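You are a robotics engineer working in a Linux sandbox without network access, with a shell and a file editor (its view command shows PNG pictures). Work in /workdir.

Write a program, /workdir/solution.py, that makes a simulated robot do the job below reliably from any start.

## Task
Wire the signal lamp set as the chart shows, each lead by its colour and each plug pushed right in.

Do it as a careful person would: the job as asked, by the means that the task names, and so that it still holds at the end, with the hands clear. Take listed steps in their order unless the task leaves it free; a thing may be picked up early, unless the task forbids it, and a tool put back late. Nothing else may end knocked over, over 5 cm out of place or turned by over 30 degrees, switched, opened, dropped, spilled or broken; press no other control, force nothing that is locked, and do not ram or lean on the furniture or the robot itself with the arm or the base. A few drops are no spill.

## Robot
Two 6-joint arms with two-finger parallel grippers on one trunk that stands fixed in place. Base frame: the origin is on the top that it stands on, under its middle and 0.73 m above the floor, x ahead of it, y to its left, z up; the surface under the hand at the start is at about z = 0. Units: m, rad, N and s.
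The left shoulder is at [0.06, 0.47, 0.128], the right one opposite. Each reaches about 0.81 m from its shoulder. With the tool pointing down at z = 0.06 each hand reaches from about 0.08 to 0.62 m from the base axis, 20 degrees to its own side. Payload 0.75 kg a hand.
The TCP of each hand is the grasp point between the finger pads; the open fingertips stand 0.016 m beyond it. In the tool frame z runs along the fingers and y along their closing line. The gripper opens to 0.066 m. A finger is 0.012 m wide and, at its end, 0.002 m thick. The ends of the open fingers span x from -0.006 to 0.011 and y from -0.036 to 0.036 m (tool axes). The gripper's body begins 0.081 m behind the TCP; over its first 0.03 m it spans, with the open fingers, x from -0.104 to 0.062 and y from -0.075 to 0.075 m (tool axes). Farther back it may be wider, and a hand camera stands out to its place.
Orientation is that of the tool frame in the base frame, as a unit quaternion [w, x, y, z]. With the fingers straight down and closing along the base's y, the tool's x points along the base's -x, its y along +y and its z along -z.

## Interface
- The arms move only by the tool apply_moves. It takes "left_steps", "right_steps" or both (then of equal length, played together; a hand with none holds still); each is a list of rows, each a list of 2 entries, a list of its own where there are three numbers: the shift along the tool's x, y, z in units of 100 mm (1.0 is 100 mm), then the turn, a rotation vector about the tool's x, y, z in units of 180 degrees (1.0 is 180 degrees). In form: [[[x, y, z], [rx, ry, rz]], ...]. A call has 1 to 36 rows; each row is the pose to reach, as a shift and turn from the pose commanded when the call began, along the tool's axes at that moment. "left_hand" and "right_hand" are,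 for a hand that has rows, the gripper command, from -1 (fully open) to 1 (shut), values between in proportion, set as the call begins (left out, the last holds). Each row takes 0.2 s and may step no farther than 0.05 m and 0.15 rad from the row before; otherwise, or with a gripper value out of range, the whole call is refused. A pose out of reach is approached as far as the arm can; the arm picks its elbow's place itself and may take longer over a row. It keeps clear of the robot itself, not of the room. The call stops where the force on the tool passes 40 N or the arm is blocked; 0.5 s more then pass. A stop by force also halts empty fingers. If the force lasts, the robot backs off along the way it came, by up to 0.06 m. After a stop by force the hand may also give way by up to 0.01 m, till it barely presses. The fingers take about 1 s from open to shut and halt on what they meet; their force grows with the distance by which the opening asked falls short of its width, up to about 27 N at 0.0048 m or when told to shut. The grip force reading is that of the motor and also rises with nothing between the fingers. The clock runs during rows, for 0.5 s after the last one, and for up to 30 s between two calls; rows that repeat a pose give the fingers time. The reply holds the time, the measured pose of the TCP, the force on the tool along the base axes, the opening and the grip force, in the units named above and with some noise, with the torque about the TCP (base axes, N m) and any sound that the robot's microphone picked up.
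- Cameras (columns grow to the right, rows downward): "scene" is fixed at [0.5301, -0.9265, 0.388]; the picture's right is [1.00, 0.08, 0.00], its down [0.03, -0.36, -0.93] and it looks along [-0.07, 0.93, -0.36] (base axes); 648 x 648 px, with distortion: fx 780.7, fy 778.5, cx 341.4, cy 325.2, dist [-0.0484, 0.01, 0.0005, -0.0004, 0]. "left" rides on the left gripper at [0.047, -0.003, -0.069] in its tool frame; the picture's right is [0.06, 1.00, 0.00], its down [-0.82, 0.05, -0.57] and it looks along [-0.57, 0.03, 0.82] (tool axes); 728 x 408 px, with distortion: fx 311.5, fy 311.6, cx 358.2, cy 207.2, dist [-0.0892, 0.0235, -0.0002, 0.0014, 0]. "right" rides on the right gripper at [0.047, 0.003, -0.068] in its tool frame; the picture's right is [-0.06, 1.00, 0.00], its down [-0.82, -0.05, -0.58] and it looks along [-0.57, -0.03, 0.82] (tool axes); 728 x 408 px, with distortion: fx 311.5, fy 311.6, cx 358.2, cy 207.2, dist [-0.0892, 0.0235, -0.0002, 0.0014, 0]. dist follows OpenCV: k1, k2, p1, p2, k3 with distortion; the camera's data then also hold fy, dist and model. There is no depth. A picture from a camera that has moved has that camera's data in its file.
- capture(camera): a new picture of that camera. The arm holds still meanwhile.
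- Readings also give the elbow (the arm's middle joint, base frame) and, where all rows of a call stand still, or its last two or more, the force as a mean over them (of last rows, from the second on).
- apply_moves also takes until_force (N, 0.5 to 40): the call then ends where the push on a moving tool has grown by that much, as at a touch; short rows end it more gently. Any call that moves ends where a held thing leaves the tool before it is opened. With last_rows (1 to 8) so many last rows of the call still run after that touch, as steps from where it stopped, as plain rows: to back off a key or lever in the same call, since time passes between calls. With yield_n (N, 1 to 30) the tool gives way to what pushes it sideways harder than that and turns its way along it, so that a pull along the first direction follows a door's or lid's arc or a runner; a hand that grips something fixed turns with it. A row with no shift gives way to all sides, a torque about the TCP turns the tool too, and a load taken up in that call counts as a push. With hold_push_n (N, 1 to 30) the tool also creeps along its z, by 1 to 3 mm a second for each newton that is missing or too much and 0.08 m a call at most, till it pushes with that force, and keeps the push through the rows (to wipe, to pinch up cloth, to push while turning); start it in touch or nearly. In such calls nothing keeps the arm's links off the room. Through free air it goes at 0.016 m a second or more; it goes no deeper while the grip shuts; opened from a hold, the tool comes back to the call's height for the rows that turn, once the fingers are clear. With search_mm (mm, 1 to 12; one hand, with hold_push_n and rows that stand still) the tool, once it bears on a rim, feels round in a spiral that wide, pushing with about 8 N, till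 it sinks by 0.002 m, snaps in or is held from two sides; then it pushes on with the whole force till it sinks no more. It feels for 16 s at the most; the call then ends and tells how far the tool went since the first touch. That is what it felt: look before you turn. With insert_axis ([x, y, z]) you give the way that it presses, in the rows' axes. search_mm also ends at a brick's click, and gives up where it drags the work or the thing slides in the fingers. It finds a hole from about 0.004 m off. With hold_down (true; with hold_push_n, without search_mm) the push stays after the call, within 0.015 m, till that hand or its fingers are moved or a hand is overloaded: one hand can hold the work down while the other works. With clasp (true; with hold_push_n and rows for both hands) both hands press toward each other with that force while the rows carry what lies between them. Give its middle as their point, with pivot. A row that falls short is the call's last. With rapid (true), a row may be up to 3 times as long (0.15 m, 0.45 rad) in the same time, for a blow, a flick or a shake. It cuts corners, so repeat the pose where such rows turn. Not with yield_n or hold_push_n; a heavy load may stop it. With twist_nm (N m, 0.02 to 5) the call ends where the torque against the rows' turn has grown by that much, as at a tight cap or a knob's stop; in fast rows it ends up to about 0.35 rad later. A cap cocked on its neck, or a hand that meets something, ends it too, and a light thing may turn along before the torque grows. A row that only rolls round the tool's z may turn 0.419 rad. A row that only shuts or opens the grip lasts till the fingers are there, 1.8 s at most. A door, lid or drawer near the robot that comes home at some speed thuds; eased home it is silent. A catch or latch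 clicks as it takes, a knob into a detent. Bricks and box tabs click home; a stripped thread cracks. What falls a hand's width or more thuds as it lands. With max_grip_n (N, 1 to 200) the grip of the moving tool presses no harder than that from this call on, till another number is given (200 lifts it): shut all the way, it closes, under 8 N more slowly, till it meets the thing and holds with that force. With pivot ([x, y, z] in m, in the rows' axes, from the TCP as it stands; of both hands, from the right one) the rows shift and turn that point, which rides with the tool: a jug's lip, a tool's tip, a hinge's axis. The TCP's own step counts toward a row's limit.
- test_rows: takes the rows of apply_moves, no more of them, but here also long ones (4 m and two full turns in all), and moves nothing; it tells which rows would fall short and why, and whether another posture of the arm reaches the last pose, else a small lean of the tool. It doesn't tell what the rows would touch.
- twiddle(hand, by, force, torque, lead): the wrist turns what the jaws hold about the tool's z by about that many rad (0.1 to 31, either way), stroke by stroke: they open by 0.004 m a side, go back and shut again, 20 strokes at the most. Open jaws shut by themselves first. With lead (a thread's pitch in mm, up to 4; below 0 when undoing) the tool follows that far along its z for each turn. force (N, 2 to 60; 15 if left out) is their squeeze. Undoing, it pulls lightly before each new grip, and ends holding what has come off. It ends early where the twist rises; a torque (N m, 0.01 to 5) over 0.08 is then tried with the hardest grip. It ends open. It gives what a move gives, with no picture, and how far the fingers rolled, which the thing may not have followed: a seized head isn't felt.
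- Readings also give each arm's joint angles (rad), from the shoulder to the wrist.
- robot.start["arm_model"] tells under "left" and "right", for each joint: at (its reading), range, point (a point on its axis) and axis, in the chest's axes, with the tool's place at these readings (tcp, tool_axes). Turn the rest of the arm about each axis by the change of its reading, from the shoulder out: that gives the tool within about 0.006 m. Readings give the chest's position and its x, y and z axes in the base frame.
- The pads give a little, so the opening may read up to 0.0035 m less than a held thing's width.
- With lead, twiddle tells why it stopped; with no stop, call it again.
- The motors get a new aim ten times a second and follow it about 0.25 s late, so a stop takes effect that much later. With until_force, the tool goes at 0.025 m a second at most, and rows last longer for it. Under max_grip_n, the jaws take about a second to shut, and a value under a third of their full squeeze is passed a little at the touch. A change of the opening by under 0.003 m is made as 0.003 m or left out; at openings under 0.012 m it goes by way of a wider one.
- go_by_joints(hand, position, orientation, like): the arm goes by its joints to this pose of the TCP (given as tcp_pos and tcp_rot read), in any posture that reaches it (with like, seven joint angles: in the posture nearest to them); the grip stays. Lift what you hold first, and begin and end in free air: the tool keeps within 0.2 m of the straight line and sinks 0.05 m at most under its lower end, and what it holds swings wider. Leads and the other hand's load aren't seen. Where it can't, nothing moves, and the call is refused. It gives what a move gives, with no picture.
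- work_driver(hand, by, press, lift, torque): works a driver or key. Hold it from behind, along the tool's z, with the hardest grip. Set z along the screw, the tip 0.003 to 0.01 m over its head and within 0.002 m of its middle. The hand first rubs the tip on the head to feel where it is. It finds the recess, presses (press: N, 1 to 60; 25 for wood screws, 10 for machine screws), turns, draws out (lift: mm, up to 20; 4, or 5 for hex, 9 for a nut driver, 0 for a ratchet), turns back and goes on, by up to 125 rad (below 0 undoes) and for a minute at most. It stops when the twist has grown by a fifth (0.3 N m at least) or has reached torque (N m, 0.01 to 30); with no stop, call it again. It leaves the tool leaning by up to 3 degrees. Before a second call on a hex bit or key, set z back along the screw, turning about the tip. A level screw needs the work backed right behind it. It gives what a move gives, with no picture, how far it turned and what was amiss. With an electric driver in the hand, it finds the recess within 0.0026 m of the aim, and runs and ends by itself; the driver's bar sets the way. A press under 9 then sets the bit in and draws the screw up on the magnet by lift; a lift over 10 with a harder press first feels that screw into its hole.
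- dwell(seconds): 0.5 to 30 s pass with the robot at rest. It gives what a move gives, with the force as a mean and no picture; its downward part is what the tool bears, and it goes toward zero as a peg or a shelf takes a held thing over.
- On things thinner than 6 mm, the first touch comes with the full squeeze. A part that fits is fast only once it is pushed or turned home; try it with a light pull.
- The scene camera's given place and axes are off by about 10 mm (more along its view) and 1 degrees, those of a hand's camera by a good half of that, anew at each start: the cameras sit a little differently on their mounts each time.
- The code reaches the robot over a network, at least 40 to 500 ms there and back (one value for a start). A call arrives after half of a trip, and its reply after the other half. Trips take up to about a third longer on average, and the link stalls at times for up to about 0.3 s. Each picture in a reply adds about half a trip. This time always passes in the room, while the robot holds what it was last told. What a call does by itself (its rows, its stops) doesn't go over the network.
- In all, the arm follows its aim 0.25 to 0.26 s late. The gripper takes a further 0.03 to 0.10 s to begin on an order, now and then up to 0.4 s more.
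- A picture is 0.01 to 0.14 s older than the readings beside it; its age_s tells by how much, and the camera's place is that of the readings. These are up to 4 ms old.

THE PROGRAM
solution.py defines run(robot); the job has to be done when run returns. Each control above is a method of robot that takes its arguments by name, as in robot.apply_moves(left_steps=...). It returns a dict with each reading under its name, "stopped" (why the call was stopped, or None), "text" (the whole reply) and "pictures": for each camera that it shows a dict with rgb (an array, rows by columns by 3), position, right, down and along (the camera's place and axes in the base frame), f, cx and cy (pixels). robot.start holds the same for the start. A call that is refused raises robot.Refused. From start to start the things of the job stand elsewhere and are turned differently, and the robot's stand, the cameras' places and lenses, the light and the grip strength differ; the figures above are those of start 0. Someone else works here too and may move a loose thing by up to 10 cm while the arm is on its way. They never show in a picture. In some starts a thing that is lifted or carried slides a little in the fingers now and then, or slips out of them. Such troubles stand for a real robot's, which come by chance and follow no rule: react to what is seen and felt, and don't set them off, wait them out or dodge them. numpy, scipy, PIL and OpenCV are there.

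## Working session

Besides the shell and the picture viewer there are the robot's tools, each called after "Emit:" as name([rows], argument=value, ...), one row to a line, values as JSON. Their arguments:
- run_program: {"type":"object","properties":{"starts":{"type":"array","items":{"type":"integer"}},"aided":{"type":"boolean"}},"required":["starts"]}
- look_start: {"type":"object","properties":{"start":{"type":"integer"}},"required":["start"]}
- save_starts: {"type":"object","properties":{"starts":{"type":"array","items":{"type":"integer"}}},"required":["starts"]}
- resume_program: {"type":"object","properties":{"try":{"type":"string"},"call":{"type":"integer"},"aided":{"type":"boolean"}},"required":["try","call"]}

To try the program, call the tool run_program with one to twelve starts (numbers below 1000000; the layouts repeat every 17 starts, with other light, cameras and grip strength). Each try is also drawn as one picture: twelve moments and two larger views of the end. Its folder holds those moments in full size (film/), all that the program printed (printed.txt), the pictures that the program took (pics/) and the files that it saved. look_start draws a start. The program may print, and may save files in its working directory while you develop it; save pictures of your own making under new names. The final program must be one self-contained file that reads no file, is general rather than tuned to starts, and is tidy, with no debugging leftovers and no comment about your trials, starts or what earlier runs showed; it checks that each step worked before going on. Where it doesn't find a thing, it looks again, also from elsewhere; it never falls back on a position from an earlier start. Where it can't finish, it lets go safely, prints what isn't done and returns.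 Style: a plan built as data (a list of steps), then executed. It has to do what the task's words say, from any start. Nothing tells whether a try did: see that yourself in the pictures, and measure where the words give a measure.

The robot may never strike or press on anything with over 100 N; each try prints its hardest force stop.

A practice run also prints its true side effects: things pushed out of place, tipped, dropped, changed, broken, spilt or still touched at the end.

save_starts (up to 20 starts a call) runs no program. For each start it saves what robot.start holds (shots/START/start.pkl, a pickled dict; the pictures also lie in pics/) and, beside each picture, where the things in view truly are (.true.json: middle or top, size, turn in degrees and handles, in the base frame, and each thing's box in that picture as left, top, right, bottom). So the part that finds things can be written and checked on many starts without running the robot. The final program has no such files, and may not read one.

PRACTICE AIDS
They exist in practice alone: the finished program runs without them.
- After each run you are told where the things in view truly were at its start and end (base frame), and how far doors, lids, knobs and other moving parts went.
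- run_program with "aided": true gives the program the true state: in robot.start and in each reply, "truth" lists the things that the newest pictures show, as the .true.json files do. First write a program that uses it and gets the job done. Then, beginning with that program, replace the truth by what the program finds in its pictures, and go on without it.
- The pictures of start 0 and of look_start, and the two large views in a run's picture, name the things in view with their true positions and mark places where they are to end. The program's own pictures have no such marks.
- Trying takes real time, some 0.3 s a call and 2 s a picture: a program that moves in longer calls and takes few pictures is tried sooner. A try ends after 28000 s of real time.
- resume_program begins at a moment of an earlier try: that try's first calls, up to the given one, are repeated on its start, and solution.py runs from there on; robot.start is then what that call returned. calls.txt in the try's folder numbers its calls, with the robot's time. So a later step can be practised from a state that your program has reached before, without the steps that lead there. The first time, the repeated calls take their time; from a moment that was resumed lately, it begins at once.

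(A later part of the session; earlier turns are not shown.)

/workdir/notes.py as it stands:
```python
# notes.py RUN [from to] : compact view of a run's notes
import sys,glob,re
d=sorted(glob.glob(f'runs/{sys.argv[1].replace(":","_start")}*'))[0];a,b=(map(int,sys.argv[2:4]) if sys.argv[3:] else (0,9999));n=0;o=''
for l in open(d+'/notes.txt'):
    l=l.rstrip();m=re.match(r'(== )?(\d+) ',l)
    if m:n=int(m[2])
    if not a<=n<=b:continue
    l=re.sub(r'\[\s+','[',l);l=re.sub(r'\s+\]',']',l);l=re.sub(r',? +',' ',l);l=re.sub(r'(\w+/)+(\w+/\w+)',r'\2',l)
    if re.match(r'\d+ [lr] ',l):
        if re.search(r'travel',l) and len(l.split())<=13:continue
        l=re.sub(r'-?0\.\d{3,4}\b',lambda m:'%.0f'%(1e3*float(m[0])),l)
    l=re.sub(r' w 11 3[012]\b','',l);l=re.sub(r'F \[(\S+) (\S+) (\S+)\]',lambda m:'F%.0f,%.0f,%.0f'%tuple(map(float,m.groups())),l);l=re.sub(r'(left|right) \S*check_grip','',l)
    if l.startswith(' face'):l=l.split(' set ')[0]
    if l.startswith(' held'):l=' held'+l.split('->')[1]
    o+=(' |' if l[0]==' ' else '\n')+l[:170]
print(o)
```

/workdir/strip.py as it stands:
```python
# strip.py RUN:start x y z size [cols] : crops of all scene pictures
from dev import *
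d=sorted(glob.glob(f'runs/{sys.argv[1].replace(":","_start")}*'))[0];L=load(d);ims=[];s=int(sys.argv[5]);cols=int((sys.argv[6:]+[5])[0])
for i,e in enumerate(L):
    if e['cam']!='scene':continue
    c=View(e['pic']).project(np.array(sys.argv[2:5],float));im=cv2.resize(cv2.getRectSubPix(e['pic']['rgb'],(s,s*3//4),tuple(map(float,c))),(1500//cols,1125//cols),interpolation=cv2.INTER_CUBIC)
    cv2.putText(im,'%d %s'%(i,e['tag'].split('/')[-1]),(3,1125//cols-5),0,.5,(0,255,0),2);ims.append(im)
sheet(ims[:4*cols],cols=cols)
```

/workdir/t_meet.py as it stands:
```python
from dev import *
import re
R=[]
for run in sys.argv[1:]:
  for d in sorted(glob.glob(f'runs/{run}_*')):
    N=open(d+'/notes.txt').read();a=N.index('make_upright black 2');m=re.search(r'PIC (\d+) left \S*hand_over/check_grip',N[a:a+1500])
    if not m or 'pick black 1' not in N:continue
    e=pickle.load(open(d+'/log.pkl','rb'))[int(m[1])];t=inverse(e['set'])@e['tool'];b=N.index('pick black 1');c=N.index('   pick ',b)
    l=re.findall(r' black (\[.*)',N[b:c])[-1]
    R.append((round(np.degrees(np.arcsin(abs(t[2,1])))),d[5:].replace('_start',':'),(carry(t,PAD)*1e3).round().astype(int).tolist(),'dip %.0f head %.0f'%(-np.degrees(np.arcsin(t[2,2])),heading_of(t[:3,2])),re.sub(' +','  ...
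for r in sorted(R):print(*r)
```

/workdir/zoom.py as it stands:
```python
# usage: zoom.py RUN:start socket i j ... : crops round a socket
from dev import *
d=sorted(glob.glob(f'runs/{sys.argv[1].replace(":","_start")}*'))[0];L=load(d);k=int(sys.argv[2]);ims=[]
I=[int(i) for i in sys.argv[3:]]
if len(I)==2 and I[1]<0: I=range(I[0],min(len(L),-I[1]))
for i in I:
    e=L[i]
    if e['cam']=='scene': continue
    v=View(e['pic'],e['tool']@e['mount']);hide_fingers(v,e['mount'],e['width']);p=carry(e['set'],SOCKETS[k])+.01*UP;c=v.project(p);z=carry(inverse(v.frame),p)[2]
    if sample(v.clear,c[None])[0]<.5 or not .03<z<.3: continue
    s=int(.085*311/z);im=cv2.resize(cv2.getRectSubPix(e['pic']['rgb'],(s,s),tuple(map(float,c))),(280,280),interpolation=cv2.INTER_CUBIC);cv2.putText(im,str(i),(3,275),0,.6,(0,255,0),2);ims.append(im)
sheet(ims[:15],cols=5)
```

Emit:
resume_program(try="034_start116", call=133, aided=true)

```text
start 116: the program ran to its end; ended at 356 s after 26 calls; force stops 0; side effects: sg black lead a is still touched; picture: runs/039_start116/film.png
truly, at the start (base frame, m): red lead middle [0.427, -0.287, 0.012]; red plug middle [0.54, -0.321, 0.015], turned 87.0 degrees; red plug middle [0.543, -0.265, 0.015], turned 87.0 degrees; yellow lead middle [0.48, 0.351, 0.012]; yellow plug middle [0.594, 0.317, 0.015], turned 87.0 degrees; yellow plug middle [0.597, 0.373, 0.015], turned 87.0 degrees; blue lead middle [0.445, -0.398, 0.012]; blue plug middle [0.559, -0.432, 0.015], turned 87.0 degrees; blue plug middle [0.562, -0.376, 0.015], turned 87.0 degrees; black lead middle [0.45, 0.242, 0.012]; black plug middle [0.563, 0.208, 0.015], turned 87.0 degrees; black plug middle [0.566, 0.264, 0.015], turned 87.0 degrees; wiring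 chart middle [0.189, -0.049, 0.133], turned 89.0 degrees; signal lamp set middle [0.432, -0.022, 0.049], turned 87.0 degrees; signal project board middle [0.517, -0.027, 0.005], turned 87.0 degrees
truly, at the end (base frame, m): red lead middle [0.484, -0.004, 0.065]; red plug middle [0.488, 0.098, 0.049], turned 6.0 degrees; red plug middle [0.48, -0.05, 0.049], turned -23.0 degrees; yellow lead middle [0.48, 0.351, 0.012]; yellow plug middle [0.594, 0.317, 0.015], turned 87.0 degrees; yellow plug middle [0.597, 0.373, 0.015], turned 87.0 degrees; blue lead middle [0.445, -0.398, 0.012]; blue plug middle [0.559, -0.432, 0.015], turned 87.0 degrees; blue plug middle [0.562, -0.376, 0.015], turned 87.0 degrees; black lead middle [0.501, 0.04, 0.104]; black plug middle [0.587, -0.056, 0.11], turned -163.0 degrees; black plug middle [0.545, 0.194, 0.02], turned 149.0 degrees; signal project board middle [0.517, -0.027, 0.005], turned 87.0 degrees; signal lamp set middle [0.432, -0.022, 0.049], turned 87.0 degrees; wiring chart middle [0.189, -0.049, 0.133], turned 89.0 degrees
home {3, 6} filled 2 pics 12
```

```bash
cd /workdir; python strip.py 039 .52 .13 .09 280 4 && python notes.py 039 | grep back_away | cut -c1-80 | grep -v PIC
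```

```text
144 l hand_over/back_away 4 [556 -20 109] F-1,1,-3 w 0.04 0
146 l hand_over/back_away 4 [548 -28 117] F-5,3,-1 w 0.04 0
148 l hand_over/back_away 4 [551 -24 122] F-5,4,-0 w 0.04 0
150 l hand_over/back_away 4 [570 7 133] F8,-6,-0 w 0.04 0
152 l hand_over/back_away 4 [592 100 152] F8,-4,0 w 0.04 0
154 l hand_over/back_away 4 [611 191 168] F-0,-1,-3 w 0.04 0
156 l hand_over/back_away 4 [621 238 177] F1,0,-3 w 0.04 0
```

View /workdir/v/a.png

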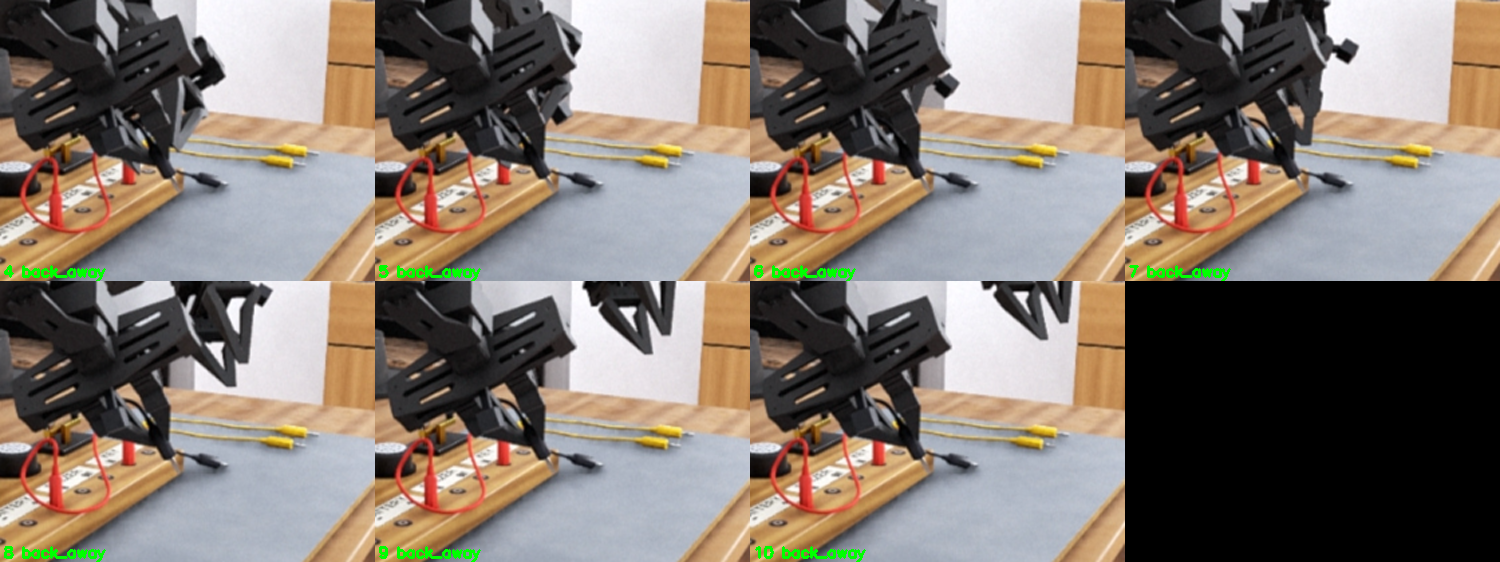

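```bash
cd /workdir && f(){ python notes.py $@ | cut -c1-130 | grep -v "^$\|recover\|park/"; }; f 034:109 312 321; f 034:126 169 176; f 034:130 480 495
```

```text
312 l enter/shove 3 [444 229 79] F-2,1,4 w 11 33 | 6N [-0.6 1.6 -5.6]
313 PIC 82 left plug_in/enter | held 35.7@26 d1.7 s0.83 | face 43/0 [0.1 0.2 0.2] | entered True
314 l press_in/shove 3 [443 230 78] F5,-4,3 w 11 33 | 7N [0.2 0.2 29.4]
315 l press_in/shove 3 [443 231 74] F1,-1,7 w 11 33 | 9N [-0.4 1.3 25.7]
316 l press_in/shove 3 [443 230 73] F-3,0,12 w 11 33 | 11N [0.1 1.2 23.7]
317 l press_in/shove 3 [444 0.23 70] F-1,-1,12 w 11 33 | 13N [0.3 1.1 21.4]
318 l press_in/let_up 2 [444 230 71] F3,-3,-4
319 l let_go/grip 1 [442 230 70] F-3,1,0 w 20 0
== 319 push_home yellow 7
320 l settle/shift 7 [443 229 95] F3,-1,-1 w 20 0 | off [0.2 1.1 2.4]
321 l push_home/grip 1 [443 230 96] F3,1,0 w 1 33
!! the fingers missed the standing plug
169 r press_in/shove 3 [484 -22 75] F-3,-4,10 | 9N [0.3 -0.6 29.5]
170 r press_in/shove 3 [484 -22 75] F-3,-3,12 | 11N [0.3 -0.6 29.]
171 r press_in/shove 3 [484 -22 74] F-1,-1,15 w 11 33 | 13N [0.5 -0.5 28.2]
172 r press_in/let_up 2 [484 -22 74] F1,2,-1 w 11 33
173 r let_go/grip 1 [483 -23 74] F5,5,0 w 20 0
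== 173 push_home black 2
174 r settle/shift 7 [482 -24 85] F4,3,-2 w 20 0 | off [-1.3 -1.5 -4.]
175 r settle/shift 7 [485 -21 94] F3,2,-1 w 20 0 | off [1.6 0.9 4.3]
176 r push_home/grip 1 [485 -20 97] F4,4,-4 w 1 32
!! the fingers missed the standing plug
480 l settle/shift 7 [498 22 86] F-5,5,0 w 20 0 | off [0.2 -0.5 0.2]
481 l push_home/grip 1 [498 20 86] F-6,6,0 w 6 33
482 l press_in/shove 3 [498 21 86] F-0,0,15 w 6 33 | 13N [0.1 0.2 43.8]
483 l press_in/shove 3 [499 21 85] F-4,3,17 w 6 33 | 17N [0.2 0.3 42.7]
484 l press_in/shove 3 [499 21 84] F-4,3,20 w 6 33 | 20N [0.1 0.6 41.7]
485 l press_in/shove 3 [499 21 84] F-4,5,25 w 6 33 | 23N [0.2 0.6 41.2]
486 l press_in/shove 3 [499 21 83] F5,-4,26 w 6 33 | 24N [0.8 0. 41.]
487 l press_in/shove 3 [499 21 83] F-7,8,25 w 6 33 | 25N [0.2 1.3 40.5]
488 l press_in/shove 3 [499 21 83] F-4,3,27 w 6 33 | 27N [0.6 0.8 40.3]
489 l press_in/shove 3 [499 21 83] F6,-5,27 w 6 33 | 27N [1.4 -0.3 40.2]
490 l press_in/shove 3 [499 21 83] F-10,8,28 w 6 33 | 27N [-0.3 1.7 40.2]
491 l press_in/shove 3 [499 21 83] F-4,3,29 w 6 33 | 30N [0.6 0.8 40.1]
492 l press_in/let_up 3 [499 20 82] F-2,2,-4 w 6 33
493 l let_go/grip 1 [499 20 83] F4,-3,2 w 20 0
494 l push_home/leave 5 [481 43 134] F7,-6,0 w 20 0
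!! the plug did not snap home
```

```bash
cd /workdir && grep -n "heard" runs/034_start130/notes.txt | awk '{print $1,$2,$3,$NF}' | tr '\n' ';'; echo; f(){ python notes.py $@ | grep "press_in/shove\|grip 1" | sed 's/ [lr] press_in.shove 3//' | cut -c1-90; }; f 034:113 157 175; echo; f 034:113 465 480; echo;  f 034:115 417 435; python zoom.py 034:130 3 20 21 29 30 31 68 69 70 71 72 73 106 107 108 109 110 111 112 113 114 115 116
```

```text
216:124 l work_through/push_home/press_in/shove snap;312:177 r work_through/push_home/press_in/shove snap;404:229 r work_through/push_home/press_in/shove snap;541:304 l work_through/push_home/press_in/shove snap;638:363 l work_through/plug_in/press_in/shove snap;730:415 r work_through/push_home/press_in/shove snap;825:469 l work_through/push_home/press_in/shove snap;
157 [490 -41 75] F-6,-4,18 w 11 33 | 13N [-0.7 -0.3 26.6]
159 r let_go/grip 1 [489 -41 75] F-3,-3,-1 w 20 0
162 r push_home/grip 1 [489 -40 90] F5,4,-0 w 5 33
163 [489 -40 90] F3,3,15 w 5 33 | 13N [-0.1 0.1 41.4]
164 [489 -40 90] F0,1,17 w 5 33 | 17N [-0.1 0.1 41.3]
165 [489 -40 90] F-1,1,21 w 5 33 | 20N [-0.2 0.2 41.3]
166 [489 -0.04 89] F-1,1,24 w 5 33 | 23N [-0.2 0.2 41.2]
167 [489 -40 90] F7,8,23 w 5 33 | 24N [0.5 0.8 41.3]
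168 [489 -40 89] F-4,-4,26 w 5 33 | 25N [-1.1 -0.5 41.1]
169 [489 -40 89] F-3,-1,26 w 5 33 | 27N [-0.3 0.3 41.1]
170 [489 -40 89] F11,12,25 w 5 34 | 27N [0.7 1.3 41.1]
171 [489 -40 89] F-5,-4,28 w 5 33 | 27N [-1.5 -0.8 40.8]
172 [489 -40 89] F-3,0,29 w 5 33 | 30N [-0.4 0.2 40.8]
174 r let_go/grip 1 [488 -40 89] F2,2,-0 w 20 0

467 r push_home/grip 1 [489 -38 92] F-3,-6,1 w 5 33
468 [489 -38 92] F1,0,16 w 5 33 | 13N [-0.1 0.1 43.2]
469 [489 -38 92] F-1,-1,18 w 5 33 | 17N [-0.2 0.1 43.2]
470 [488 -38 91] F-3,-2,21 w 5 33 | 20N [-0.7 -0. 43.1]
471 [488 -38 91] F-4,-3,25 w 5 33 | 23N [-0.7 0. 43.]
472 [488 -38 91] F3,5,25 w 5 33 | 24N [-0. 0.7 43.]
473 [488 -38 91] F-6,-4,27 w 5 34 | 25N [-1.4 -0.5 42.5]
474 [488 -38 91] F-4,-3,27 w 5 33 | 27N [-0.8 0.2 42.5]
475 [488 -38 91] F5,7,27 w 5 33 | 27N [0.3 1.2 42.5]
476 [488 -37 87] F-2,-1,26 w 5 33 heard: snap | 27N [-1.8 -0.4 38.5]
477 [488 -37 87] F-2,-0,29 w 5 33 | 31N [-0.9 0.7 38.3]
479 r let_go/grip 1 [488 -37 87] F2,1,1 w 20 0

417 [475 94 78] F-2,2,10 | 11N [-1.6 0.3 28.4]
418 [476 94 76] F-4,2,15 | 13N [-1.4 -0. 26.5]
420 l let_go/grip 1 [475 95 76] F1,-1,0 w 20 0
422 l push_home/grip 1 [477 94 95] F1,-2,-1 w 5 32
423 [477 94 94] F-1,2,16 w 5 31 | 13N [-0.2 0.2 44.6]
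424 [477 94 94] F-2,3,18 w 5 31 | 17N [-0. 0.8 44.3]
425 [477 94 94] F-1,2,22 w 5 31 | 20N [-0. 0.8 44.2]
426 [477 94 94] F-1,2,24 w 5 31 | 23N [0. 0.7 44.1]
427 [477 94 94] F7,-5,24 w 5 31 | 24N [0.8 0. 44.1]
428 [476 95 90] F-1,4,24 w 6 31 | 25N [-1.5 1.7 40.4]
429 [476 95 90] F-1,1,30 w 6 31 | 27N [-0.8 1. 40.2]
430 [476 95 0.09] F5,-3,30 w 6 31 | 27N [0.3 0.1 40.]
431 [476 95 90] F-5,5,28 w 6 31 | 27N [-2. 2. 39.9]
432 [476 95 0.09] F-2,4,31 w 6 31 | 30N [-0.9 1.2 40.]
434 l let_go/grip 1 [476 96 90] F3,-3,0 w 20 0
```

View /workdir/v/a.png

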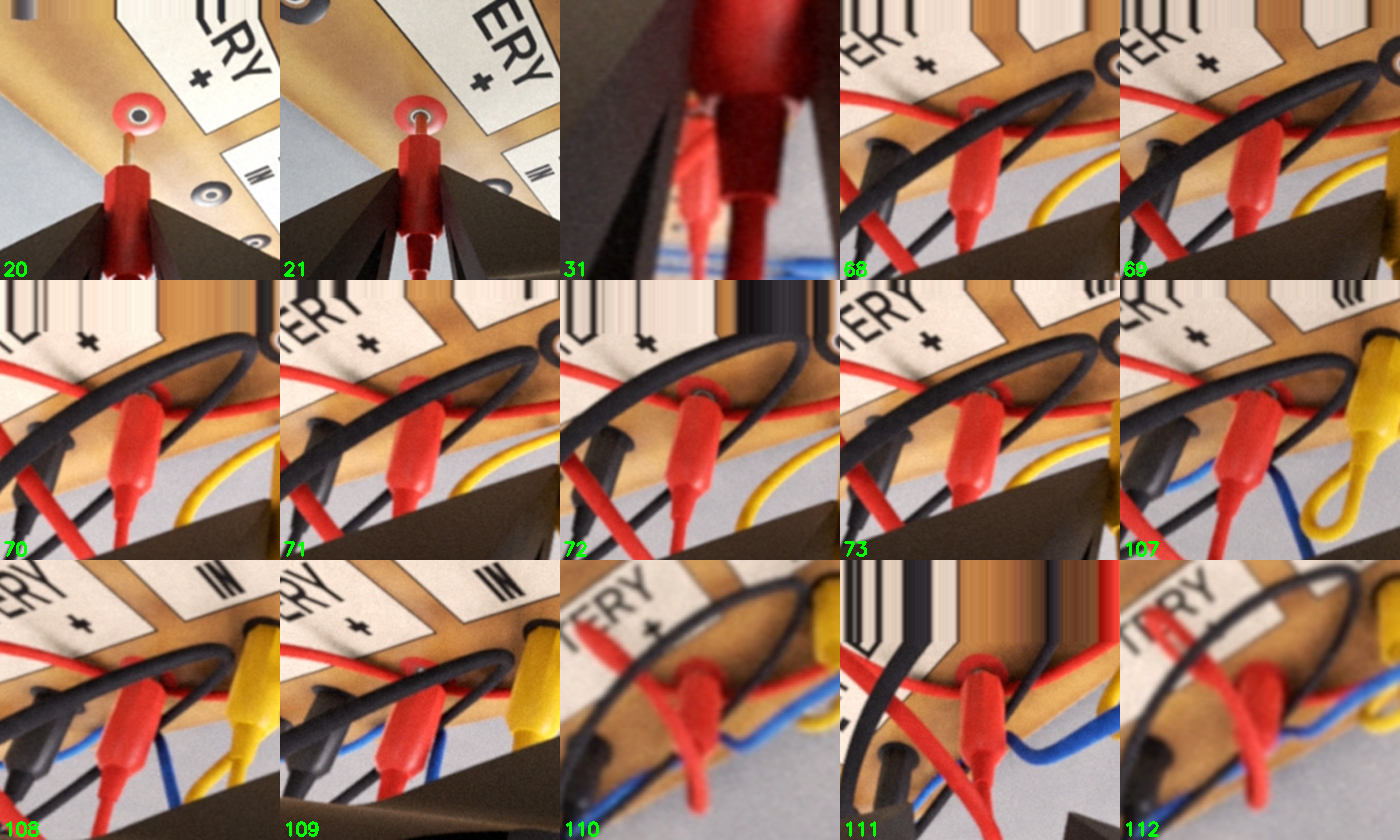

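```bash
cd /workdir && wc -l src/*.py && cat build.py
```

```text
  269 src/a_base.py
  220 src/b_see.py
  281 src/c_plug.py
  186 src/d_hand.py
  127 src/e_bench.py
  725 src/f_job.py
  108 src/x_log.py
   16 src/x_main.py
 1932 total
# usage: build.py [final] | [RUN CALL] ; dev build adds logging (notes.txt, log.pkl, states.pkl), RUN CALL restores the state for resume
import sys,glob,pickle,os
s=''.join(open(f).read() for f in sorted(glob.glob('src/[a-w]_*.py')))
if sys.argv[1:]!=['final']:
    s+=open('src/x_log.py').read()
    if os.path.exists('src/x_main.py'): s+=open('src/x_main.py').read()
    if sys.argv[1:]:
        d=sorted(glob.glob(f'runs/{sys.argv[1].replace(":","_start")}*'))[0];n=int(sys.argv[2])
        s+='RESTORE=%s\nAT=%d\n'%(pickle.load(open(d+'/states.pkl','rb'))[n],n)
compile(s,'s','exec');open('solution.py','w').write(s)
```

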